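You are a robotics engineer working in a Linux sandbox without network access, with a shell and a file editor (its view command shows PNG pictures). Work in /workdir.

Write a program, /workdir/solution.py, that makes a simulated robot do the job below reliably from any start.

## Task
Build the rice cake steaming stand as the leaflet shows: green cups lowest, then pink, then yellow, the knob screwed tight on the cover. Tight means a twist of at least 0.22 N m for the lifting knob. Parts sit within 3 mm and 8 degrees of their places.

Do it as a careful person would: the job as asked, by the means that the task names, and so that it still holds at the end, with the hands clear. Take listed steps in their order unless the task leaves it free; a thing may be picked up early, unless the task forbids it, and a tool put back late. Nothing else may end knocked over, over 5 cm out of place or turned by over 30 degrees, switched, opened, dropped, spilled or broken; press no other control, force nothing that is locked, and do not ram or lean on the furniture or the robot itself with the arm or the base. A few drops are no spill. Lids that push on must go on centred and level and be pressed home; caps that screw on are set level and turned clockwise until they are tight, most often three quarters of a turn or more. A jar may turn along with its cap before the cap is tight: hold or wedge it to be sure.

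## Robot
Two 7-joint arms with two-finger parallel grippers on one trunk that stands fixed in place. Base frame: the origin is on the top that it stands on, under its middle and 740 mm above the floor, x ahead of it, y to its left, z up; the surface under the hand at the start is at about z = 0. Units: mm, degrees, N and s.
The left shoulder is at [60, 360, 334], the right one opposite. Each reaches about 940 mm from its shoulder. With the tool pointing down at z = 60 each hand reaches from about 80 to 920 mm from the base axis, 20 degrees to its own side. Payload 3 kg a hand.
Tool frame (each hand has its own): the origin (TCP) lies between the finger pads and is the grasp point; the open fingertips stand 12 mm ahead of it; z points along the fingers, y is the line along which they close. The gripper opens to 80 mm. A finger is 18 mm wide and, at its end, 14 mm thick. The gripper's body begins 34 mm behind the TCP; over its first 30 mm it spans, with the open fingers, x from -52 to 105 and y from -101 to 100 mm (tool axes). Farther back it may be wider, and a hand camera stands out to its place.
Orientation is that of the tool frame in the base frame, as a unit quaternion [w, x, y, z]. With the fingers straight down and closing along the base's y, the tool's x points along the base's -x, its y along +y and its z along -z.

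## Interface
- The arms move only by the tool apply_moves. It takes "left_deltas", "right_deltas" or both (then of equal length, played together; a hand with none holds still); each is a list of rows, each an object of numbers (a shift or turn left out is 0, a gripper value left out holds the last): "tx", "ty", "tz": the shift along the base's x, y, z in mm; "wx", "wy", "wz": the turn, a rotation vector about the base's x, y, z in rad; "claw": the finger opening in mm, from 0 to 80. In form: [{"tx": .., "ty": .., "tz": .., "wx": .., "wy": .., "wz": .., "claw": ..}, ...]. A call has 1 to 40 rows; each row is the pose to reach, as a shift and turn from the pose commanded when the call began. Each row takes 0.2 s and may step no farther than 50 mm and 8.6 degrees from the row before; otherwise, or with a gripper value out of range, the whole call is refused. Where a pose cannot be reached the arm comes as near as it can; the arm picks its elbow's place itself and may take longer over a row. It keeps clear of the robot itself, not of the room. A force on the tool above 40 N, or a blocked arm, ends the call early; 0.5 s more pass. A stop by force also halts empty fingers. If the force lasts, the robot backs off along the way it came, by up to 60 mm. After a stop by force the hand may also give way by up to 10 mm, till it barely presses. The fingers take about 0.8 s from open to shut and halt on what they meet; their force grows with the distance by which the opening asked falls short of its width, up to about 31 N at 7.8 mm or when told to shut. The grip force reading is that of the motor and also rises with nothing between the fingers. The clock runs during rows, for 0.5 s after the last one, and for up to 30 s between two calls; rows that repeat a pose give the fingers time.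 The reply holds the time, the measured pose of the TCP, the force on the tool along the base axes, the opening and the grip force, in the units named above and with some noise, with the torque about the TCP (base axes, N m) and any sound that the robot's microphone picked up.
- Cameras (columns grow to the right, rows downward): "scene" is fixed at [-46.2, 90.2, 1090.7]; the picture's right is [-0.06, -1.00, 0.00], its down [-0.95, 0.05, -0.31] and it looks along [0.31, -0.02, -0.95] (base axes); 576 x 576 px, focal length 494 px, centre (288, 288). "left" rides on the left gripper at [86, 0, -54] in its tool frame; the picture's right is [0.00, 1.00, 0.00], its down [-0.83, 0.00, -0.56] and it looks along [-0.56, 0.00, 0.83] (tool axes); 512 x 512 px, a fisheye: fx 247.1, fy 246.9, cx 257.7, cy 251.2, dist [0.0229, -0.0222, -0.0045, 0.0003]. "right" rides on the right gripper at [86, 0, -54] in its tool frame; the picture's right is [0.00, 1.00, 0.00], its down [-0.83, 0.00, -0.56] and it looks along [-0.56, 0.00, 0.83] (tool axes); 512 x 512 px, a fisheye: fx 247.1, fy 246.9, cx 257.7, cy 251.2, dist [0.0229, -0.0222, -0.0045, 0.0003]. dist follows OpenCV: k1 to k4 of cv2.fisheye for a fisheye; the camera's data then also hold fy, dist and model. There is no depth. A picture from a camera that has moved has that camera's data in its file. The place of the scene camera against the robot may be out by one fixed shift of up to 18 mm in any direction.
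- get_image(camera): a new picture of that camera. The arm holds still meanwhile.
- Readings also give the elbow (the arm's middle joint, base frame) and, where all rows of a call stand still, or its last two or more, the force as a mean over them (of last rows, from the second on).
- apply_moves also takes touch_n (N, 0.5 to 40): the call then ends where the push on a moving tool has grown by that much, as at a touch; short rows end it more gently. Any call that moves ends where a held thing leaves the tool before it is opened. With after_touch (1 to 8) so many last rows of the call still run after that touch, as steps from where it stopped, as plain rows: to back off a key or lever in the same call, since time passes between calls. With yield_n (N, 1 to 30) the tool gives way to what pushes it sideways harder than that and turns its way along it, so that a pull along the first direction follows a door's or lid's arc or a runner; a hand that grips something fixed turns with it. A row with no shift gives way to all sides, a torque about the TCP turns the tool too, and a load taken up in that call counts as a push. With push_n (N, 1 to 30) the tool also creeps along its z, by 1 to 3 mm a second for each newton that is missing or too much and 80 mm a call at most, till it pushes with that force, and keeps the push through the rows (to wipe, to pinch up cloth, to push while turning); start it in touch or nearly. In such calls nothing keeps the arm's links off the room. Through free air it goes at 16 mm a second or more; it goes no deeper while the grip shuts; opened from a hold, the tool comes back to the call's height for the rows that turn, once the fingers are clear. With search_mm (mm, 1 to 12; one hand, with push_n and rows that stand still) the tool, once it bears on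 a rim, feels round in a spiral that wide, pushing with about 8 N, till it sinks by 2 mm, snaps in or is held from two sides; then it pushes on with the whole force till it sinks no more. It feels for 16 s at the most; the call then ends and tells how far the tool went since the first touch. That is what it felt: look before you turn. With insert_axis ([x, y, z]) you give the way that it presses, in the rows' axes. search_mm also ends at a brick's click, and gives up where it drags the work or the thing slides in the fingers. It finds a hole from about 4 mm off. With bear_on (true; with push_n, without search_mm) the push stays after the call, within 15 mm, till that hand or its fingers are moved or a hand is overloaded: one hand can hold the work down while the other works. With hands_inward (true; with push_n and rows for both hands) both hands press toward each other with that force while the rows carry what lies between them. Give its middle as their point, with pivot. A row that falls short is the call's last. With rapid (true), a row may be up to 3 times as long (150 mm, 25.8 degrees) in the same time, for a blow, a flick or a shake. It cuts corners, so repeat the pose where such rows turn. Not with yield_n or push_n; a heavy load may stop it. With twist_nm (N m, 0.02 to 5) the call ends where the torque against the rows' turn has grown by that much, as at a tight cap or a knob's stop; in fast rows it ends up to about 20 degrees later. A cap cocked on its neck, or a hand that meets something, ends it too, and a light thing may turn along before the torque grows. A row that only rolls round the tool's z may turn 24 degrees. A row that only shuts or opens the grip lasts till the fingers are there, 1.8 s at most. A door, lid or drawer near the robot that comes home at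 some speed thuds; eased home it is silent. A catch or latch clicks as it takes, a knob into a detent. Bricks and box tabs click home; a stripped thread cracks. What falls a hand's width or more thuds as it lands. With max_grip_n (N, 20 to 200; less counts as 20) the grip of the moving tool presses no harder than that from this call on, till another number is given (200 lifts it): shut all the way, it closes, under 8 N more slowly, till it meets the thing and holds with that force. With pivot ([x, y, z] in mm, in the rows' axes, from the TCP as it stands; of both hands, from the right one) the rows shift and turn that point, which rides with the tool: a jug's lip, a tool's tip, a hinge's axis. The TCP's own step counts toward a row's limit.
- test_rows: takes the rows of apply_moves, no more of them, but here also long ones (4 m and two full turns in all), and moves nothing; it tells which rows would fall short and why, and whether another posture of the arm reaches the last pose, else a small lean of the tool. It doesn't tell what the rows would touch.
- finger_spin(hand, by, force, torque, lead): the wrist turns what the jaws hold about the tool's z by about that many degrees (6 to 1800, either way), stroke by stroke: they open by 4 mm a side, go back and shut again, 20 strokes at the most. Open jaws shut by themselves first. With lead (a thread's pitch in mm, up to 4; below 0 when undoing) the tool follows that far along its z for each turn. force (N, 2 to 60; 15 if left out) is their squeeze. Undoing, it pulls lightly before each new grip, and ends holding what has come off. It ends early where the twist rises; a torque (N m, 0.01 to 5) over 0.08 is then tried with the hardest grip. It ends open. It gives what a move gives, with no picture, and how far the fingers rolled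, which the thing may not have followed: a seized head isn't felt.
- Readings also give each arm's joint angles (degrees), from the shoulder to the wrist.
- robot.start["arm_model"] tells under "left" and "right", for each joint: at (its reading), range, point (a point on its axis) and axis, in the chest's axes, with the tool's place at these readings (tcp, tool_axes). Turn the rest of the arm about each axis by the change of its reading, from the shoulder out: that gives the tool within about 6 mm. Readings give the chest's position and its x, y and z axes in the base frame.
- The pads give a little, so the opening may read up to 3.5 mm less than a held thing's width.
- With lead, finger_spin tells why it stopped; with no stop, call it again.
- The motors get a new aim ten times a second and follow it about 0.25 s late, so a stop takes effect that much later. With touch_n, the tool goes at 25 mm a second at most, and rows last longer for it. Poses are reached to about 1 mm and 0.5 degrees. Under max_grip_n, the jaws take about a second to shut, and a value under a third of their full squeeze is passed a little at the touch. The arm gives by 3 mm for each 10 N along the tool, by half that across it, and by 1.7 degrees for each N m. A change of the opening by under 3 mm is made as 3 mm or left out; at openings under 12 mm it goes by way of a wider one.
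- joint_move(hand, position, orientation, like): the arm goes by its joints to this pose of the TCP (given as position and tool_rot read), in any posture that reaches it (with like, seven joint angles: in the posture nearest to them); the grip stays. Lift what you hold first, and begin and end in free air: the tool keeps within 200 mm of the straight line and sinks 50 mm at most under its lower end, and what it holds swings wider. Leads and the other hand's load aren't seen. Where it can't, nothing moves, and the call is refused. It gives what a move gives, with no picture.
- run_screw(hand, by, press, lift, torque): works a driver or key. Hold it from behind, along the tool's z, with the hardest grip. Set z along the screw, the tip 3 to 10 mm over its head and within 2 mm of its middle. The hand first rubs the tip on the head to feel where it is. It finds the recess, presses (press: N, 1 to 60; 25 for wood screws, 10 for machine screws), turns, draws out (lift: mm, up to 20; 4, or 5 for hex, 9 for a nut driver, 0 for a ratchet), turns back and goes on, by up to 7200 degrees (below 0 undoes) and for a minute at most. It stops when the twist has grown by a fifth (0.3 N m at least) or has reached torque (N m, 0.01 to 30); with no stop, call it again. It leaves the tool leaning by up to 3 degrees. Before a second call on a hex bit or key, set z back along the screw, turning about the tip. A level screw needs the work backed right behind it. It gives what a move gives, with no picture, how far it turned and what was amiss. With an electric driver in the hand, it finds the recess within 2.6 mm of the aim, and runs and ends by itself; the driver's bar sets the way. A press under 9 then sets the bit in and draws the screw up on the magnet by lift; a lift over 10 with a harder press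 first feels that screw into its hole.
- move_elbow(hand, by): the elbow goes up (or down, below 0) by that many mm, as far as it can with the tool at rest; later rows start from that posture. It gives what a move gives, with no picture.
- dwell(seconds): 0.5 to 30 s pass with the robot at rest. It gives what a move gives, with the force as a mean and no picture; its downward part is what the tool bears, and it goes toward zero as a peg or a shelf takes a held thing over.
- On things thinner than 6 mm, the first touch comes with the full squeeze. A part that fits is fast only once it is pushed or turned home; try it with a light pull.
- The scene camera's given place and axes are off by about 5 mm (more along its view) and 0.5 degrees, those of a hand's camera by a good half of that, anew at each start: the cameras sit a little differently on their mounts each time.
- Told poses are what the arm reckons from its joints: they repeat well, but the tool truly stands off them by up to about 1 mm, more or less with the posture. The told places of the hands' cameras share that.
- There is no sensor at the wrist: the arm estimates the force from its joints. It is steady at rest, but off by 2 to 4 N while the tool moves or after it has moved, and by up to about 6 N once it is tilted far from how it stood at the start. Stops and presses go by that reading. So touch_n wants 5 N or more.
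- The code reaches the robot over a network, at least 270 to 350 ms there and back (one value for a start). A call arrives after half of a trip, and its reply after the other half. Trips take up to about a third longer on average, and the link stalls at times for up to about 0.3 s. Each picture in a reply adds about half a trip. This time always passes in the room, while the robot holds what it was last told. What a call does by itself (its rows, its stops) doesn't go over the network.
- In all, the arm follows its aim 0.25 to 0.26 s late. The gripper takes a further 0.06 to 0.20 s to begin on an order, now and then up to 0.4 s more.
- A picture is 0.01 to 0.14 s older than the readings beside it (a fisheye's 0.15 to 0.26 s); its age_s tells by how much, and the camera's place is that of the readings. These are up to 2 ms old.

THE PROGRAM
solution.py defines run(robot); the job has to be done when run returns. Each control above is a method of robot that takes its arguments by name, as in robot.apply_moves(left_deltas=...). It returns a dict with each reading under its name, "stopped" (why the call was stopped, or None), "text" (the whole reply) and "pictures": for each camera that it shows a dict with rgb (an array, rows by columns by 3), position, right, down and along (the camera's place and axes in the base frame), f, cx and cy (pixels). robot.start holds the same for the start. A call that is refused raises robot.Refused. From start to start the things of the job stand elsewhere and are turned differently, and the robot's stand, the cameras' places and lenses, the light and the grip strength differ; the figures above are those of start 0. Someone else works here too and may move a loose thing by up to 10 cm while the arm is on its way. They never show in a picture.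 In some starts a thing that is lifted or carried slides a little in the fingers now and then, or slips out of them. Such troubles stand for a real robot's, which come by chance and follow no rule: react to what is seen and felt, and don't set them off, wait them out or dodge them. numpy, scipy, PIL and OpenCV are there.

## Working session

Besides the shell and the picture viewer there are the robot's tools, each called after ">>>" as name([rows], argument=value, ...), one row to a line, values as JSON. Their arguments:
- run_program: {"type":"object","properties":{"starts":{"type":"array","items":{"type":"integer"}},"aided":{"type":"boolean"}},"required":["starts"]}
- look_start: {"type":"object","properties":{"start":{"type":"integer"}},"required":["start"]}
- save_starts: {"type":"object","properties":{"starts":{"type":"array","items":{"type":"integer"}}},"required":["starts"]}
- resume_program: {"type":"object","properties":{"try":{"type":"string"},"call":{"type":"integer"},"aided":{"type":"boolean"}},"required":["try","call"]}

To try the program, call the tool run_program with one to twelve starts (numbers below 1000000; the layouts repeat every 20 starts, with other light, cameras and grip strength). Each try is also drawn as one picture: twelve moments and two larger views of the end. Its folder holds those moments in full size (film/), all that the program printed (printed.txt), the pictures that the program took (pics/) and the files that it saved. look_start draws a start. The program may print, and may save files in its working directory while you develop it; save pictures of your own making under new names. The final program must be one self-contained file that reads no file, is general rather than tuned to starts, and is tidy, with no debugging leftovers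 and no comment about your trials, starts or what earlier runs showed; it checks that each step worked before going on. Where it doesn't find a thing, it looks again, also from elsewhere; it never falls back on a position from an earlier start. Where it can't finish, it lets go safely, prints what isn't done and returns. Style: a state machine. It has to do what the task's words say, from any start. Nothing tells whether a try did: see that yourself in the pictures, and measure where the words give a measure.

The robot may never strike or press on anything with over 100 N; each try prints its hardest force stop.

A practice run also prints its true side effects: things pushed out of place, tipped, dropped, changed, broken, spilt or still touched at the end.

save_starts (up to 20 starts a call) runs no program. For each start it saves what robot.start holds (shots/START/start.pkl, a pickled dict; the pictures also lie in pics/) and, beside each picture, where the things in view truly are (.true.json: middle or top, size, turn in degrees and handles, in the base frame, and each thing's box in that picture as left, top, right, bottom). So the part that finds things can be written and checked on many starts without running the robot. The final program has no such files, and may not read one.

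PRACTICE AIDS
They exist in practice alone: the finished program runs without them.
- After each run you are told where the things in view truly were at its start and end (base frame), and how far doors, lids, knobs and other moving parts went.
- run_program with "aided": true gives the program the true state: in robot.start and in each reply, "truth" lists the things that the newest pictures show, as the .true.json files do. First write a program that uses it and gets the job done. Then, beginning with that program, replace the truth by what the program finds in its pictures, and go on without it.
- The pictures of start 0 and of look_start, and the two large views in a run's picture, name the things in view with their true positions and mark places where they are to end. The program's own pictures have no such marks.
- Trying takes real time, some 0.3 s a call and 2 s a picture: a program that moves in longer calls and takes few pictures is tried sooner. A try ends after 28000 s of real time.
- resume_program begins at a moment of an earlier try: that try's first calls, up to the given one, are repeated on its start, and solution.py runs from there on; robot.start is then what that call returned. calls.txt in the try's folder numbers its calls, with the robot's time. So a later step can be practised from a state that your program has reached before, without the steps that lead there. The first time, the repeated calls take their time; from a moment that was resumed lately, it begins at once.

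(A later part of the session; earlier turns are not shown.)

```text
jgo right [ 430 -320  330] err [-0.3 -1.1 -0.5] 0.35 None [  1.9 -24.7   3.5 142.5   2.4  72.1   4. ] [1.9, -24.8, 3.3, 142.7, 2.5, 72.0, 3.6] F [0.7, -0.5, -0.8] t 17.8 1.4
snap right survey 1.0
jgo right [ 430 -110  330] err [ 0.1  0.1 -0.5] 0.34 None [ 22.4 -12.4   9.1 131.1   7.6  69.9  28. ] [21.3, -12.3, 10.2, 130.9, 7.6, 70.1, 28.0] F [-0.3, -1.2, -1.0] t 19.9 1.1
snap right survey 0.8
jgo right [ 400 -520  400] err [ 1.2  0.3 -0.2] 0.28 None [-22.5 -33.1  -2.3 140.6  -1.3  72.5 -24. ] [-21.5, -33.0, -3.0, 140.5, -1.8, 72.4, -23.3] F [0.6, -0.7, -1.0] t 23.5 1.9
snap scene scene 0.9

start 3: the program ran to its end; ended at 23 s after 17 calls; force stops 0; side effects: none; picture: runs/008_start3/film.png
truly, at the start (base frame, mm): steaming tier middle [279.0, 385.0, 36.0], turned -176.0 degrees; green cake cup middle [370.0, -163.0, 29.0], turned -90.0 degrees; green cake cup middle [232.0, -67.0, 29.0], turned -88.0 degrees; green cake cup middle [509.0, -251.0, 29.0], turned 90.0 degrees; green cake cup middle [197.0, -279.0, 16.0], turned 41.0 degrees; steaming tier middle [464.0, 348.0, 36.0], turned 84.0 degrees; pink cake cup middle [455.0, -85.0, 29.0], turned -90.0 degrees; pink cake cup middle [198.0, -186.0, 16.0], turned 170.0 degrees; pink cake cup middle [409.0, -403.0, 15.0], turned -84.0 degrees; pink cake cup middle [431.0, -163.0, 29.0], turned -94.0 degrees; steaming tier middle [295.0, 218.0, 36.0], turned -90.0 degrees; yellow cake cup middle [200.0, -354.0, 19.0], turned -17.0 degrees; yellow cake cup middle [479.0, -308.0, 29.0], turned -173.0 degrees; yellow cake cup middle [370.0, -85.0, 29.0], turned -90.0 degrees; yellow cake cup middle [372.0, -278.0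, 29.0], turned 71.0 degrees; drip cover middle [503.0, 174.0, 25.0], turned 6.0 degrees
truly, at the end (base frame, mm): steaming tier middle [279.0, 385.0, 36.0], turned -176.0 degrees; green cake cup middle [370.0, -163.0, 29.0], turned -90.0 degrees; green cake cup middle [232.0, -67.0, 29.0], turned -88.0 degrees; green cake cup middle [509.0, -251.0, 29.0], turned 90.0 degrees; green cake cup middle [197.0, -279.0, 16.0], turned 41.0 degrees; steaming tier middle [464.0, 348.0, 36.0], turned 84.0 degrees; pink cake cup middle [455.0, -85.0, 29.0], turned -90.0 degrees; pink cake cup middle [198.0, -186.0, 16.0], turned 170.0 degrees; pink cake cup middle [409.0, -403.0, 15.0], turned -84.0 degrees; pink cake cup middle [431.0, -163.0, 29.0], turned -94.0 degrees; steaming tier middle [295.0, 218.0, 36.0], turned -90.0 degrees; yellow cake cup middle [200.0, -354.0, 19.0], turned -17.0 degrees; yellow cake cup middle [479.0, -308.0, 29.0], turned -173.0 degrees; yellow cake cup middle [370.0, -85.0, 29.0], turned -90.0 degrees; yellow cake cup middle [372.0, -278.0, 29.0], turned 71.0 degrees; drip cover middle [503.0, 174.0, 25.0], turned 6.0 degrees
go left [460.  184.5 340. ] err [-0.1 -0.1 -0.1] 0.26 None [17.3, -19.7, 6.0, 138.4, 2.3, 61.0, 21.9] [] F [0.0, -1.3, -0.1] t 1.5 1.0
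go right [ 460.  -270.5  362.4] err [ 0.  -0.1 -0.2] 0.16 None [7.6, -25.7, 4.5, 140.3, 2.2, 65.1, 10.7] [] F [0.9, 0.4, -1.0] t 2.8 0.7
jgo left [430 520 330] err [-0.4  0.9 -0.2] 0.17 None [-21.1 -19.4  -0.6 138.   -4.1  70.8 -20. ] [-20.2, -19.4, -1.6, 138.1, -4.5, 70.7, -19.8] F [-0.4, -1.3, 0.1] t 5.0 1.4
snap left survey 1.0
jgo right [ 430 -520  330] err [-0.2  0.  -0.3] 0.16 None [-21.1 -19.4  -0.6 138.   -4.1  70.8 -20. ] [-20.1, -19.4, -1.6, 138.0, -4.3, 70.8, -19.9] F [0.4, 1.1, 0.4] t 7.6 1.3
snap right survey 0.9
jgo left [430 320 330] err [-0.2 -0.4  0.2] 0.34 None [  1.9 -24.7   3.5 142.5   2.4  72.1   4. ] [1.9, -24.7, 3.6, 142.5, 2.2, 72.2, 4.2] F [-1.6, 1.5, 0.3] t 9.8 1.2
snap left survey 1.0
jgo left [430 110 330] err [-0.1 -0.3  0.2] 0.27 None [ 22.4 -12.4   9.1 131.1   7.6  69.9  28. ] [21.1, -12.4, 10.3, 131.0, 7.8, 70.1, 28.0] F [-2.2, 1.8, 0.5] t 12.1 1.3
snap left survey 1.1
jgo left [400 520 400] err [-0.2  0.5  0.1] 0.28 None [-22.5 -33.1  -2.3 140.6  -1.3  72.5 -24. ] [-21.5, -33.1, -3.2, 140.6, -1.7, 72.5, -23.8] F [-1.4, -0.4, -1.2] t 15.0 1.8
jgo right [ 430 -320  330] err [-0.1  0.5  0.2] 0.23 None [  1.9 -24.7   3.5 142.5   2.4  72.1   4. ] [2.1, -24.7, 3.3, 142.5, 2.3, 72.2, 4.0] F [1.0, -0.3, -0.3] t 16.9 1.2
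snap right survey 1.1
jgo right [ 430 -110  330] err [ 0.1  0.4 -0.1] 0.13 None [ 22.4 -12.4   9.1 131.1   7.6  69.9  28. ] [21.3, -12.5, 10.2, 131.1, 7.8, 69.8, 27.8] F [-0.4, 0.1, 0.4] t 19.2 1.2
snap right survey 1.0
jgo right [ 400 -520  400] err [0.8 0.1 0. ] 0.26 None [-22.5 -33.1  -2.3 140.6  -1.3  72.5 -24. ] [-21.6, -32.9, -3.0, 140.4, -1.7, 72.6, -23.8] F [0.9, 0.8, -0.6] t 22.8 1.9
snap scene scene 0.9

start 4: the program ran to its end; ended at 24 s after 17 calls; force stops 0; side effects: none; picture: runs/008_start4/film.png
truly, at the start (base frame, mm): steaming tier middle [250.0, 441.0, 36.0], turned -49.0 degrees; green cake cup middle [392.0, -146.0, 29.0], turned -123.0 degrees; green cake cup middle [193.0, -58.0, 19.0], turned -48.0 degrees; green cake cup middle [503.0, -387.0, 16.0], turned 82.0 degrees; green cake cup middle [197.0, -272.0, 16.0], turned -109.0 degrees; steaming tier middle [544.0, 407.0, 35.0], turned 13.0 degrees; pink cake cup middle [395.0, -389.0, 16.0], turned -165.0 degrees; pink cake cup middle [273.0, -288.0, 29.0], turned 11.0 degrees; pink cake cup middle [390.0, -68.0, 29.0], turned 174.0 degrees; pink cake cup middle [455.0, -163.0, 29.0], turned -90.0 degrees; steaming tier middle [223.0, 202.0, 36.0], turned 3.0 degrees; yellow cake cup middle [235.0, -388.0, 19.0], turned 105.0 degrees; yellow cake cup middle [455.0, -319.0, 29.0], turned -90.0 degrees; yellow cake cup middle [514.0, -129.0, 29.0], turned 91.0 degrees; yellow cake cup middle [370.0, -241.0, 29.0], turned -90.0 degrees; drip cover middle [492.0, 189.0, 25.0], turned 173.0 degrees
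truly, at the end (base frame, mm): steaming tier middle [250.0, 441.0, 36.0], turned -49.0 degrees; green cake cup middle [392.0, -146.0, 29.0], turned -123.0 degrees; green cake cup middle [193.0, -58.0, 19.0], turned -48.0 degrees; green cake cup middle [503.0, -387.0, 16.0], turned 82.0 degrees; green cake cup middle [197.0, -272.0, 16.0], turned -109.0 degrees; steaming tier middle [544.0, 407.0, 35.0], turned 13.0 degrees; pink cake cup middle [395.0, -389.0, 16.0], turned -165.0 degrees; pink cake cup middle [273.0, -288.0, 29.0], turned 11.0 degrees; pink cake cup middle [390.0, -68.0, 29.0], turned 174.0 degrees; pink cake cup middle [455.0, -163.0, 29.0], turned -90.0 degrees; steaming tier middle [223.0, 202.0, 36.0], turned 3.0 degrees; yellow cake cup middle [235.0, -388.0, 19.0], turned 105.0 degrees; yellow cake cup middle [455.0, -319.0, 29.0], turned -90.0 degrees; yellow cake cup middle [514.0, -129.0, 29.0], turned 91.0 degrees; yellow cake cup middle [370.0, -241.0, 29.0], turned -90.0 degrees; drip cover middle [492.0, 189.0, 25.0], turned 173.0 degrees
go left [460.  183.3 365.8] err [ 0.  -0.1 -0.8] 0.26 None [18.9, -20.8, 4.5, 135.6, 1.8, 64.9, 22.4] [] F [0.2, 0.6, -0.2] t 1.3 0.8
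go right [ 460. -362.  340.] err [0.  0.  0.7] 0.28 None [-1.3, -26.4, 0.9, 144.2, 0.6, 62.1, -0.7] [] F [-0.1, 0.4, -0.7] t 2.5 0.8
jgo left [430 520 330] err [ 0.7 -1.   0. ] 0.21 None [-21.1 -19.4  -0.6 138.   -4.1  70.8 -20. ] [-20.1, -19.4, -1.4, 138.0, -4.5, 70.7, -19.7] F [-0.4, 0.4, 0.6] t 5.4 1.8
snap left survey 1.4
jgo right [ 430 -520  330] err [-0.7 -0.5 -0.4] 0.32 None [-21.1 -19.4  -0.6 138.   -4.1  70.8 -20. ] [-20.1, -19.4, -1.6, 138.1, -4.3, 70.7, -20.1] F [0.7, -0.4, 0.1] t 7.6 1.2
snap right survey 1.3
jgo left [430 320 330] err [0.1 0.5 0.4] 0.21 None [  1.9 -24.7   3.5 142.5   2.4  72.1   4. ] [1.6, -24.7, 3.8, 142.5, 2.4, 72.1, 3.8] F [0.8, 0.4, -0.5] t 10.5 1.6
snap left survey 1.2
jgo left [430 110 330] err [ 0.  -0.1 -0.4] 0.32 None [ 22.4 -12.4   9.1 131.1   7.6  69.9  28. ] [21.9, -12.3, 9.7, 131.0, 7.4, 70.0, 27.9] F [-1.2, 0.3, 0.0] t 12.7 1.1
snap left survey 0.9
jgo left [400 520 400] err [ 0.8 -0.5 -0.3] 0.2 None [-22.5 -33.1  -2.3 140.6  -1.3  72.5 -24. ] [-21.6, -33.1, -2.8, 140.6, -1.7, 72.3, -23.4] F [-1.0, -0.3, -0.4] t 16.2 1.9
jgo right [ 430 -320  330] err [-0.2  0.   0.3] 0.26 None [  1.9 -24.7   3.5 142.5   2.4  72.1   4. ] [2.0, -24.8, 3.4, 142.5, 2.5, 72.2, 3.7] F [0.3, -1.6, 0.2] t 18.6 1.6
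snap right survey 0.9
jgo right [ 430 -110  330] err [-0.7 -0.3 -0.3] 0.36 None [ 22.4 -12.4   9.1 131.1   7.6  69.9  28. ] [21.9, -12.4, 9.7, 131.0, 7.4, 70.2, 28.1] F [0.8, -1.5, 0.7] t 20.7 1.0
snap right survey 1.1
jgo right [ 400 -520  400] err [-0.9 -1.4 -0.2] 0.26 None [-22.5 -33.1  -2.3 140.6  -1.3  72.5 -24. ] [-21.8, -33.1, -3.1, 140.6, -1.6, 72.6, -24.1] F [-0.2, -0.3, 0.0] t 23.4 1.5
snap scene scene 1.1

start 5: the program ran to its end; ended at 24 s after 17 calls; force stops 0; side effects: none; picture: runs/008_start5/film.png
truly, at the start (base frame, mm): steaming tier middle [210.0, 239.0, 35.0], turned -155.0 degrees; green cake cup middle [350.0, -276.0, 29.0], turned 5.0 degrees; green cake cup middle [198.0, -173.0, 16.0], turned 45.0 degrees; green cake cup middle [356.0, -606.0, 15.0], turned -70.0 degrees; green cake cup middle [182.0, -275.0, 21.0], turned 88.0 degrees; steaming tier middle [453.0, 280.0, 35.0], turned -87.0 degrees; pink cake cup middle [455.0, -285.0, 29.0], turned -90.0 degrees; pink cake cup middle [294.0, -507.0, 29.0], turned 141.0 degrees; pink cake cup middle [415.0, -370.0, 29.0], turned 85.0 degrees; pink cake cup middle [499.0, -357.0, 29.0], turned 46.0 degrees; steaming tier middle [265.0, 34.0, 36.0], turned 179.0 degrees; yellow cake cup middle [192.0, -490.0, 19.0], turned 141.0 degrees; yellow cake cup middle [494.0, -454.0, 29.0], turned -154.0 degrees; yellow cake cup middle [471.0, -561.0, 29.0], turned -115.0 degrees; yellow cake cup middle [347.0, -426.0, 29.0], turned -10.0 degrees; drip cover middle [527.0, 27.0, 25.0], turned 180.0 degrees
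truly, at the end (base frame, mm): steaming tier middle [210.0, 239.0, 35.0], turned -155.0 degrees; green cake cup middle [350.0, -276.0, 29.0], turned 5.0 degrees; green cake cup middle [198.0, -173.0, 16.0], turned 45.0 degrees; green cake cup middle [356.0, -606.0, 15.0], turned -70.0 degrees; green cake cup middle [182.0, -275.0, 21.0], turned 88.0 degrees; steaming tier middle [453.0, 280.0, 35.0], turned -87.0 degrees; pink cake cup middle [455.0, -285.0, 29.0], turned -90.0 degrees; pink cake cup middle [294.0, -507.0, 29.0], turned 141.0 degrees; pink cake cup middle [415.0, -370.0, 29.0], turned 85.0 degrees; pink cake cup middle [499.0, -357.0, 29.0], turned 46.0 degrees; steaming tier middle [265.0, 34.0, 36.0], turned 179.0 degrees; yellow cake cup middle [192.0, -490.0, 19.0], turned 141.0 degrees; yellow cake cup middle [494.0, -454.0, 29.0], turned -154.0 degrees; yellow cake cup middle [471.0, -561.0, 29.0], turned -115.0 degrees; yellow cake cup middle [347.0, -426.0, 29.0], turned -10.0 degrees; drip cover middle [527.0, 27.0, 25.0], turned 180.0 degrees
go left [ 4.600e+02 -2.000e-01  3.637e+02] err [-0.3  0.  -0.3] 0.23 None [-11.2, -4.9, 51.9, 117.4, 4.4, 65.6, 38.8] [] F [0.3, -0.6, -1.3] t 1.1 0.8
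go right [ 366.4 -609.1  340. ] err [ 0.  -0.9  0. ] 0.11 None [-36.7, -27.2, -2.4, 144.9, -1.1, 62.3, -38.3] [] F [1.3, -0.8, 0.5] t 2.3 0.8
jgo left [430 520 330] err [-0.9  0.2  0.1] 0.25 None [-21.1 -19.4  -0.6 138.   -4.1  70.8 -20. ] [-21.1, -19.5, -0.6, 138.1, -4.2, 70.8, -20.2] F [2.0, -1.9, 0.1] t 4.9 1.7
snap left survey 1.1
jgo right [ 430 -520  330] err [0.1 0.3 0.3] 0.23 None [-35.7 -19.9  12.9 138.    0.4  70.6 -24. ] [-34.9, -19.9, 12.2, 138.0, 0.2, 70.7, -23.6] F [2.4, -0.8, 2.0] t 6.9 1.2
snap right survey 1.0
jgo left [430 320 330] err [ 0.1  0.  -0.4] 0.23 None [  1.9 -24.7   3.5 142.5   2.4  72.1   4. ] [2.0, -24.7, 3.4, 142.5, 2.4, 72.1, 3.9] F [0.5, 0.2, -0.8] t 9.2 1.2
snap left survey 1.5
jgo left [430 110 330] err [0.  0.4 0.1] 0.26 None [ 22.4 -12.4   9.1 131.1   7.6  69.9  28. ] [21.1, -12.6, 10.3, 131.2, 7.9, 69.8, 27.7] F [0.0, -0.3, -1.4] t 12.1 1.5
snap left survey 1.2
jgo left [400 520 400] err [ 1.  -0.7  0.3] 0.26 None [-22.5 -33.1  -2.3 140.6  -1.3  72.5 -24. ] [-21.6, -32.9, -2.9, 140.4, -1.6, 72.6, -23.4] F [0.3, -0.8, -0.1] t 15.6 1.9
jgo right [ 430 -320  330] err [-0.3  0.7 -0.5] 0.36 None [ -9.6 -25.4  14.  142.4   6.7  72.5   0. ] [-8.7, -25.4, 13.3, 142.6, 6.4, 72.4, 0.7] F [1.5, -0.4, -0.5] t 17.4 1.1
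snap right survey 1.1
jgo right [ 430 -110  330] err [ 0.5 -1.1 -0.1] 0.36 None [ 11.2 -13.   19.7 131.    9.9  70.3  26. ] [11.0, -13.0, 19.9, 130.9, 9.7, 70.4, 26.1] F [1.7, -1.1, 0.4] t 20.2 1.5
snap right survey 0.9
jgo right [ 400 -520  400] err [ 0.  -0.4  0.4] 0.34 None [-22.5 -33.1  -2.3 140.6  -1.3  72.5 -24. ] [-21.8, -33.2, -2.9, 140.6, -1.7, 72.4, -23.5] F [1.2, -1.0, 1.2] t 23.6 1.9
snap scene scene 0.9

start 6: the program ran to its end; ended at 25 s after 17 calls; force stops 0; side effects: none; picture: runs/008_start6/film.png
truly, at the start (base frame, mm): steaming tier middle [278.0, 452.0, 36.0], turned 86.0 degrees; green cake cup middle [475.0, 37.0, 29.0], turned 160.0 degrees; green cake cup middle [198.0, 19.0, 16.0], turned -124.0 degrees; green cake cup middle [502.0, -194.0, 29.0], turned -169.0 degrees; green cake cup middle [219.0, -257.0, 29.0], turned 101.0 degrees; steaming tier middle [528.0, 458.0, 36.0], turned 107.0 degrees; pink cake cup middle [434.0, -52.0, 29.0], turned -178.0 degrees; pink cake cup middle [307.0, -169.0, 29.0], turned 78.0 degrees; pink cake cup middle [370.0, -269.0, 29.0], turned -90.0 degrees; pink cake cup middle [404.0, -367.0, 15.0], turned -122.0 degrees; steaming tier middle [218.0, 270.0, 36.0], turned -99.0 degrees; yellow cake cup middle [238.0, -53.0, 29.0], turned 2.0 degrees; yellow cake cup middle [502.0, -309.0, 29.0], turned 30.0 degrees; yellow cake cup middle [350.0, -35.0, 29.0], turned 150.0 degrees; yellow cake cup middle [370.0, -191.0, 29.0], turned -90.0 degrees; drip cover middle [496.0, 273.0, 25.0], turned 178.0 degrees
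truly, at the end (base frame, mm): steaming tier middle [278.0, 452.0, 36.0], turned 86.0 degrees; green cake cup middle [475.0, 37.0, 29.0], turned 160.0 degrees; green cake cup middle [198.0, 19.0, 16.0], turned -124.0 degrees; green cake cup middle [502.0, -194.0, 29.0], turned -169.0 degrees; green cake cup middle [219.0, -257.0, 29.0], turned 101.0 degrees; steaming tier middle [528.0, 458.0, 36.0], turned 107.0 degrees; pink cake cup middle [434.0, -52.0, 29.0], turned -178.0 degrees; pink cake cup middle [307.0, -169.0, 29.0], turned 78.0 degrees; pink cake cup middle [370.0, -269.0, 29.0], turned -90.0 degrees; pink cake cup middle [404.0, -367.0, 15.0], turned -122.0 degrees; steaming tier middle [218.0, 270.0, 36.0], turned -99.0 degrees; yellow cake cup middle [238.0, -53.0, 29.0], turned 2.0 degrees; yellow cake cup middle [502.0, -309.0, 29.0], turned 30.0 degrees; yellow cake cup middle [350.0, -35.0, 29.0], turned 150.0 degrees; yellow cake cup middle [370.0, -191.0, 29.0], turned -90.0 degrees; drip cover middle [496.0, 273.0, 25.0], turned 178.0 degrees
go left [460.  304.7 340. ] err [-0.3  0.3 -0.4] 0.26 None [4.0, -25.8, 3.5, 143.9, 1.8, 61.7, 6.3] [] F [-0.2, -0.2, -0.7] t 1.5 1.0
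go right [ 460.  -355.2  340.1] err [-0.3 -0.1  0. ] 0.0 None [1.7, -26.3, -0.9, 144.2, -0.5, 62.1, 1.1] [] F [-0.3, -0.9, -0.5] t 4.0 1.5
jgo left [430 520 330] err [ 0.1  0.2 -0.1] 0.21 None [-21.1 -19.4  -0.6 138.   -4.1  70.8 -20. ] [-20.4, -19.4, -1.3, 138.0, -4.3, 70.7, -20.0] F [0.5, -0.6, 0.0] t 5.8 1.2
snap left survey 1.1
jgo right [ 430 -520  330] err [1.  0.  0.1] 0.23 None [-13.7 -19.6  -7.5 137.9  -6.4  71.  -18. ] [-13.8, -19.3, -7.5, 137.7, -6.1, 71.1, -18.2] F [-0.2, 0.4, -0.4] t 8.0 1.0
snap right survey 1.0
jgo left [430 320 330] err [ 0.2 -0.2 -0.1] 0.29 None [  1.9 -24.7   3.5 142.5   2.4  72.1   4. ] [2.0, -24.7, 3.5, 142.6, 2.3, 72.0, 3.9] F [0.1, -0.5, 0.2] t 10.3 1.3
snap left survey 1.0
jgo left [430 110 330] err [-0.1 -0.1  0.9] 0.17 None [ 22.4 -12.4   9.1 131.1   7.6  69.9  28. ] [21.4, -12.5, 10.0, 131.0, 7.7, 70.0, 27.7] F [-0.5, 0.5, -1.4] t 13.3 1.6
snap left survey 1.5
jgo left [400 520 400] err [ 0.  -0.3 -0.3] 0.16 None [-22.5 -33.1  -2.3 140.6  -1.3  72.5 -24. ] [-21.5, -33.0, -3.1, 140.5, -1.7, 72.7, -23.6] F [-0.3, -0.8, -1.4] t 16.9 2.3
jgo right [ 430 -320  330] err [0.1 0.5 0. ] 0.25 None [  1.9 -24.7   3.5 142.5   2.4  72.1   4. ] [1.8, -24.6, 3.7, 142.4, 2.6, 72.2, 4.1] F [0.3, 0.0, 0.0] t 19.2 1.5
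snap right survey 1.0
jgo right [ 430 -110  330] err [-0.3 -0.1 -0.3] 0.16 None [ 22.4 -12.4   9.1 131.1   7.6  69.9  28. ] [21.3, -12.5, 10.1, 131.2, 7.9, 69.9, 27.8] F [-0.8, -0.4, -0.8] t 21.5 1.2
snap right survey 0.9
jgo right [ 400 -520  400] err [-0.4 -0.4 -0.2] 0.16 None [-22.5 -33.1  -2.3 140.6  -1.3  72.5 -24. ] [-21.6, -33.1, -3.1, 140.6, -1.6, 72.4, -23.8] F [0.0, -0.3, -0.2] t 24.5 1.6
snap scene scene 0.9

start 7: the program ran to its end; ended at 26 s after 17 calls; force stops 0; side effects: none; picture: runs/008_start7/film.png
truly, at the start (base frame, mm): steaming tier middle [204.0, 608.0, 34.0], turned -116.0 degrees; green cake cup middle [429.0, 26.0, 29.0], turned 47.0 degrees; green cake cup middle [187.0, 179.0, 15.0], turned 155.0 degrees; green cake cup middle [370.0, -185.0, 19.0], turned 120.0 degrees; green cake cup middle [283.0, -189.0, 20.0], turned -180.0 degrees; steaming tier middle [529.0, 596.0, 36.0], turned -12.0 degrees; pink cake cup middle [373.0, 134.0, 29.0], turned 37.0 degrees; pink cake cup middle [198.0, -150.0, 16.0], turned -156.0 degrees; pink cake cup middle [474.0, -197.0, 15.0], turned 10.0 degrees; pink cake cup middle [460.0, 96.0, 29.0], turned 86.0 degrees; steaming tier middle [295.0, 418.0, 36.0], turned -90.0 degrees; yellow cake cup middle [232.0, 28.0, 29.0], turned -96.0 degrees; yellow cake cup middle [435.0, -60.0, 29.0], turned -104.0 degrees; yellow cake cup middle [457.0, 187.0, 29.0], turned 56.0 degrees; yellow cake cup middle [370.0, -41.0, 29.0], turned -90.0 degrees; drip cover middle [457.0, 418.0, 25.0], turned -90.0 degrees
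truly, at the end (base frame, mm): steaming tier middle [204.0, 608.0, 34.0], turned -116.0 degrees; green cake cup middle [429.0, 26.0, 29.0], turned 47.0 degrees; green cake cup middle [187.0, 179.0, 15.0], turned 155.0 degrees; green cake cup middle [370.0, -185.0, 19.0], turned 120.0 degrees; green cake cup middle [283.0, -189.0, 20.0], turned -180.0 degrees; steaming tier middle [529.0, 596.0, 36.0], turned -12.0 degrees; pink cake cup middle [373.0, 134.0, 29.0], turned 37.0 degrees; pink cake cup middle [198.0, -150.0, 16.0], turned -156.0 degrees; pink cake cup middle [474.0, -197.0, 15.0], turned 10.0 degrees; pink cake cup middle [460.0, 96.0, 29.0], turned 86.0 degrees; steaming tier middle [295.0, 418.0, 36.0], turned -90.0 degrees; yellow cake cup middle [232.0, 28.0, 29.0], turned -96.0 degrees; yellow cake cup middle [435.0, -60.0, 29.0], turned -104.0 degrees; yellow cake cup middle [457.0, 187.0, 29.0], turned 56.0 degrees; yellow cake cup middle [370.0, -41.0, 29.0], turned -90.0 degrees; drip cover middle [457.0, 418.0, 25.0], turned -90.0 degrees
go left [365.9 551.2 350.3] err [-0.8 -0.2  0.1] 0.11 None [-29.3, -34.7, -2.4, 149.0, -1.6, 65.6, -30.7] [] F [-1.0, 0.5, 1.6] t 1.4 0.8
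go right [460.   -7.7 346.4] err [-0.4  0.1 -0.3] 0.16 None [34.1, -3.2, 7.2, 120.1, 0.4, 62.9, 41.1] [] F [1.0, 1.3, -1.0] t 3.2 1.1
jgo left [430 520 330] err [-0.1  0.5  0.1] 0.12 None [-28.5 -19.5   6.3 138.   -1.9  70.7 -22. ] [-26.5, -19.5, 4.4, 138.1, -2.6, 70.6, -21.4] F [-2.1, 0.1, 0.4] t 5.4 1.3
snap left survey 1.2
jgo right [ 430 -520  330] err [-0.4 -0.2  0.1] 0.27 None [-21.1 -19.4  -0.6 138.   -4.1  70.8 -20. ] [-20.6, -19.4, -1.1, 137.9, -4.4, 70.9, -19.9] F [0.4, 0.3, 0.1] t 8.7 1.8
snap right survey 1.2
jgo left [430 320 330] err [-0.1  0.6  0.3] 0.12 None [ -3.9 -24.9   8.8 142.5   4.6  72.3   2. ] [-3.4, -25.0, 8.3, 142.5, 4.3, 72.3, 2.2] F [-3.3, 0.5, 3.0] t 11.7 1.7
snap left survey 1.4
jgo left [430 110 330] err [-0.4  0.2  0.3] 0.37 None [ 22.4 -12.4   9.1 131.1   7.6  69.9  28. ] [22.1, -12.4, 9.5, 131.0, 7.3, 70.0, 28.2] F [-0.8, -0.7, 1.2] t 14.1 1.4
snap left survey 1.3
jgo left [400 520 400] err [ 1.2 -0.8  0.1] 0.26 None [-22.5 -33.1  -2.3 140.6  -1.3  72.5 -24. ] [-21.4, -33.0, -3.1, 140.4, -1.6, 72.6, -23.7] F [-3.0, -0.9, 0.7] t 17.6 2.2
jgo right [ 430 -320  330] err [0.1 0.8 0.4] 0.24 None [  1.9 -24.7   3.5 142.5   2.4  72.1   4. ] [1.8, -24.8, 3.7, 142.6, 2.6, 72.0, 4.0] F [-0.9, 0.5, -1.1] t 19.5 1.5
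snap right survey 0.9
jgo right [ 430 -110  330] err [-0.2  0.8 -0.1] 0.33 None [ 22.4 -12.4   9.1 131.1   7.6  69.9  28. ] [21.3, -12.3, 10.1, 130.9, 7.9, 70.1, 28.0] F [0.5, 1.1, 0.0] t 21.8 1.2
snap right survey 0.9
jgo right [ 400 -520  400] err [0.5 0.2 0.1] 0.26 None [-22.5 -33.1  -2.3 140.6  -1.3  72.5 -24. ] [-21.6, -32.9, -3.0, 140.3, -1.7, 72.8, -23.5] F [0.8, 0.0, 1.0] t 25.3 1.9
snap scene scene 0.9

start 8: the program ran to its end; ended at 25 s after 17 calls; force stops 0; side effects: none; picture: runs/008_start8/film.png
truly, at the start (base frame, mm): steaming tier middle [295.0, 287.0, 36.0], turned -90.0 degrees; green cake cup middle [467.0, -507.0, 15.0], turned -29.0 degrees; green cake cup middle [228.0, -176.0, 29.0], turned 12.0 degrees; green cake cup middle [455.0, -341.0, 29.0], turned -90.0 degrees; green cake cup middle [308.0, -400.0, 29.0], turned -123.0 degrees; steaming tier middle [546.0, 272.0, 34.0], turned 171.0 degrees; pink cake cup middle [464.0, -163.0, 29.0], turned -45.0 degrees; pink cake cup middle [192.0, -400.0, 15.0], turned -17.0 degrees; pink cake cup middle [380.0, -458.0, 29.0], turned 38.0 degrees; pink cake cup middle [488.0, -255.0, 29.0], turned -122.0 degrees; steaming tier middle [295.0, 118.0, 36.0], turned -90.0 degrees; yellow cake cup middle [250.0, -330.0, 29.0], turned 108.0 degrees; yellow cake cup middle [389.0, -378.0, 29.0], turned 36.0 degrees; yellow cake cup middle [348.0, -208.0, 29.0], turned -179.0 degrees; yellow cake cup middle [386.0, -289.0, 29.0], turned 96.0 degrees; drip cover middle [517.0, 90.0, 25.0], turned -86.0 degrees
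truly, at the end (base frame, mm): steaming tier middle [295.0, 287.0, 36.0], turned -90.0 degrees; green cake cup middle [467.0, -507.0, 15.0], turned -29.0 degrees; green cake cup middle [228.0, -176.0, 29.0], turned 12.0 degrees; green cake cup middle [455.0, -341.0, 29.0], turned -90.0 degrees; green cake cup middle [308.0, -400.0, 29.0], turned -123.0 degrees; steaming tier middle [546.0, 272.0, 34.0], turned 171.0 degrees; pink cake cup middle [464.0, -163.0, 29.0], turned -45.0 degrees; pink cake cup middle [192.0, -400.0, 15.0], turned -17.0 degrees; pink cake cup middle [380.0, -458.0, 29.0], turned 38.0 degrees; pink cake cup middle [488.0, -255.0, 29.0], turned -122.0 degrees; steaming tier middle [295.0, 118.0, 36.0], turned -90.0 degrees; yellow cake cup middle [250.0, -330.0, 29.0], turned 108.0 degrees; yellow cake cup middle [389.0, -378.0, 29.0], turned 36.0 degrees; yellow cake cup middle [348.0, -208.0, 29.0], turned -179.0 degrees; yellow cake cup middle [386.0, -289.0, 29.0], turned 96.0 degrees; drip cover middle [517.0, 90.0, 25.0], turned -86.0 degrees
go left [460.  129.7 340. ] err [-0.5  0.1 -0.6] 0.26 None [23.8, -15.3, 5.8, 134.3, 1.7, 60.7, 28.6] [] F [-0.4, -1.0, -0.8] t 1.5 0.9
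go right [ 418.3 -430.1  351. ] err [-0.3 -0.4  0.2] 0.26 None [-6.8, -33.7, -3.9, 148.2, -2.2, 65.6, -9.2] [] F [0.2, 0.1, 0.5] t 2.5 0.7
jgo left [430 520 330] err [ 0.4 -0.6  0.1] 0.21 None [-21.1 -19.4  -0.6 138.   -4.1  70.8 -20. ] [-20.5, -19.4, -1.2, 138.0, -4.2, 70.7, -19.9] F [-0.1, -0.9, -0.3] t 5.6 1.7
snap left survey 1.2
jgo right [ 430 -520  330] err [-0.2  0.  -0.5] 0.29 None [-13.7 -19.6  -7.5 137.9  -6.4  71.  -18. ] [-12.9, -19.7, -8.3, 138.1, -6.5, 70.9, -18.0] F [0.2, 0.6, 0.2] t 7.7 0.9
snap right survey 1.2
jgo left [430 320 330] err [ 0.8 -0.9  0.8] 0.29 None [  1.9 -24.7   3.5 142.5   2.4  72.1   4. ] [1.8, -24.7, 3.8, 142.4, 2.4, 72.0, 4.0] F [-1.4, 0.0, -0.2] t 9.9 1.1
snap left survey 1.1
jgo left [430 110 330] err [ 0.2  0.8 -0.3] 0.26 None [ 22.4 -12.4   9.1 131.1   7.6  69.9  28. ] [22.1, -12.4, 9.4, 131.1, 7.5, 70.0, 28.1] F [-0.1, -1.0, -0.3] t 12.8 1.7
snap left survey 1.6
jgo left [400 520 400] err [0.4 0.3 0.1] 0.26 None [-22.5 -33.1  -2.3 140.6  -1.3  72.5 -24. ] [-21.4, -32.9, -3.1, 140.4, -1.9, 72.7, -23.6] F [0.6, 0.3, -0.4] t 16.4 1.9
jgo right [ 430 -320  330] err [ 0.1  0.1 -0.2] 0.51 None [  1.9 -24.7   3.5 142.5   2.4  72.1   4. ] [1.6, -24.9, 3.9, 142.7, 2.3, 71.9, 4.0] F [-0.2, -1.3, 0.4] t 17.9 1.0
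snap right survey 1.2
jgo right [ 430 -110  330] err [ 0.1 -1.1  0. ] 0.1 None [ 22.4 -12.4   9.1 131.1   7.6  69.9  28. ] [21.6, -12.4, 9.7, 131.1, 7.7, 70.0, 27.7] F [0.6, -0.1, 0.2] t 20.8 1.6
snap right survey 0.9
jgo right [ 400 -520  400] err [ 1.   0.1 -0.3] 0.38 None [-22.5 -33.1  -2.3 140.6  -1.3  72.5 -24. ] [-21.5, -32.8, -3.0, 140.3, -1.9, 72.7, -23.4] F [-0.3, 0.7, 0.3] t 24.5 1.9
snap scene scene 1.1

start 9: the program ran to its end; ended at 24 s after 17 calls; force stops 0; side effects: none; picture: runs/008_start9/film.png
truly, at the start (base frame, mm): steaming tier middle [233.0, 343.0, 36.0], turned 70.0 degrees; green cake cup middle [396.0, -493.0, 15.0], turned -50.0 degrees; green cake cup middle [199.0, -189.0, 19.0], turned -112.0 degrees; green cake cup middle [462.0, -307.0, 29.0], turned 127.0 degrees; green cake cup middle [223.0, -433.0, 29.0], turned -25.0 degrees; steaming tier middle [457.0, 287.0, 36.0], turned -90.0 degrees; pink cake cup middle [485.0, -163.0, 29.0], turned 57.0 degrees; pink cake cup middle [196.0, -265.0, 19.0], turned -6.0 degrees; pink cake cup middle [370.0, -419.0, 29.0], turned -90.0 degrees; pink cake cup middle [383.0, -252.0, 29.0], turned -20.0 degrees; steaming tier middle [295.0, 118.0, 36.0], turned -90.0 degrees; yellow cake cup middle [304.0, -277.0, 29.0], turned 159.0 degrees; yellow cake cup middle [487.0, -462.0, 29.0], turned 167.0 degrees; yellow cake cup middle [387.0, -154.0, 29.0], turned -99.0 degrees; yellow cake cup middle [385.0, -329.0, 29.0], turned 57.0 degrees; drip cover middle [551.0, 69.0, 23.0], turned -30.0 degrees
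truly, at the end (base frame, mm): steaming tier middle [233.0, 343.0, 36.0], turned 70.0 degrees; green cake cup middle [396.0, -493.0, 15.0], turned -50.0 degrees; green cake cup middle [199.0, -189.0, 19.0], turned -112.0 degrees; green cake cup middle [462.0, -307.0, 29.0], turned 127.0 degrees; green cake cup middle [223.0, -433.0, 29.0], turned -25.0 degrees; steaming tier middle [457.0, 287.0, 36.0], turned -90.0 degrees; pink cake cup middle [485.0, -163.0, 29.0], turned 57.0 degrees; pink cake cup middle [196.0, -265.0, 19.0], turned -6.0 degrees; pink cake cup middle [370.0, -419.0, 29.0], turned -90.0 degrees; pink cake cup middle [383.0, -252.0, 29.0], turned -20.0 degrees; steaming tier middle [295.0, 118.0, 36.0], turned -90.0 degrees; yellow cake cup middle [304.0, -277.0, 29.0], turned 159.0 degrees; yellow cake cup middle [487.0, -462.0, 29.0], turned 167.0 degrees; yellow cake cup middle [387.0, -154.0, 29.0], turned -99.0 degrees; yellow cake cup middle [385.0, -329.0, 29.0], turned 57.0 degrees; drip cover middle [551.0, 69.0, 23.0], turned -30.0 degrees
go left [460.  150.2 366.5] err [-0.3  0.5 -0.4] 0.26 None [19.8, -18.4, 7.2, 133.2, 2.5, 64.8, 25.6] [] F [0.2, -0.3, 0.5] t 1.3 0.8
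     ['head pan, tilt: [-3.3, 61.8]']
go right [ 460.  -401.8  340. ] err [-0.6 -0.5 -0.3] 0.38 None [-3.4, -26.0, -2.4, 144.1, -1.2, 61.8, -5.0] [] F [1.8, -1.0, 0.5] t 2.7 1.0
     ['head pan, tilt: [-3.3, 61.8]']
jgo left [430 520 330] err [-0.2 -0.4  0.2] 0.26 None [-21.1 -19.4  -0.6 138.   -4.1  70.8 -20. ] [-20.1, -19.5, -1.5, 138.0, -4.5, 70.8, -19.8] F [-2.2, -1.8, -0.5] t 5.6 1.8
snap left survey 1.2
jgo right [ 430 -520  330] err [ 0.1 -0.1  0. ] 0.17 None [-13.7 -19.6  -7.5 137.9  -6.4  71.  -18. ] [-13.5, -19.7, -7.7, 138.1, -6.4, 70.8, -18.1] F [1.5, 1.5, 0.5] t 7.6 1.1
snap right survey 1.3
jgo left [430 320 330] err [0.2 0.7 0. ] 0.26 None [  1.9 -24.7   3.5 142.5   2.4  72.1   4. ] [1.7, -24.7, 3.6, 142.5, 2.4, 72.1, 3.7] F [-0.2, -0.2, 0.8] t 10.6 1.6
snap left survey 1.1
jgo left [430 110 330] err [-0.6 -0.1 -0.2] 0.35 None [ 22.4 -12.4   9.1 131.1   7.6  69.9  28. ] [21.8, -12.5, 9.8, 131.2, 7.5, 69.8, 28.1] F [-0.6, -1.5, 0.0] t 12.7 1.1
snap left survey 1.1
jgo left [400 520 400] err [ 1.1 -0.6  0. ] 0.23 None [-22.5 -33.1  -2.3 140.6  -1.3  72.5 -24. ] [-21.4, -33.0, -3.1, 140.5, -1.7, 72.5, -23.3] F [-0.8, -2.2, 0.3] t 16.2 1.9
jgo right [ 430 -320  330] err [-0.4  0.5 -0.2] 0.63 None [  1.9 -24.7   3.5 142.5   2.4  72.1   4. ] [2.1, -24.9, 3.5, 142.7, 2.1, 71.8, 4.2] F [1.4, -0.3, 1.5] t 17.7 1.1
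snap right survey 0.9
jgo right [ 430 -110  330] err [ 0.1  0.7 -0.2] 0.52 None [ 22.4 -12.4   9.1 131.1   7.6  69.9  28. ] [22.2, -12.3, 9.5, 131.0, 7.2, 69.9, 28.3] F [0.3, -0.2, 0.7] t 19.8 1.0
snap right survey 1.2
jgo right [ 400 -520  400] err [ 0.7  0.4 -0.4] 0.23 None [-22.5 -33.1  -2.3 140.6  -1.3  72.5 -24. ] [-21.6, -33.0, -3.0, 140.5, -1.6, 72.5, -23.6] F [-0.2, 0.9, 0.1] t 23.4 2.0
snap scene scene 1.1
```

```bash
cd /workdir; ls runs; (echo "def print(*a,**k): pass"; cat solution.py) > /tmp/s.py && grep -c "def print" /tmp/s.py && cp /tmp/s.py solution.py; tail -14 solution.py
```

```text
002_start4
003_start0
004_start0
005_start0
006_start0
007_start0
008_start0
008_start1
008_start2
008_start3
008_start4
008_start5
008_start6
008_start7
008_start8
008_start9
1

def run(robot):
    g=Rig(robot)
    for h,sg in (('left',1),('right',-1)):
        p,R=g.pose(h)
        g.go(h,[min(p[0],460),p[1]+sg*40,max(p[2],340)])
    for h,sg in (('left',1),('right',-1)):
        g.jgo(h,[430,sg*520,330],tool(0,-10)); g.snap(h,'survey')
    for h,sg in (('left',1),('right',-1)):
        for y in (320,110):
            g.jgo(h,[430,sg*y,330],tool(0,-10)); g.snap(h,'survey')
        g.jgo(h,[400,sg*520,400],tool(0,0))
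    g.snap('scene','scene')
    g.save()
```

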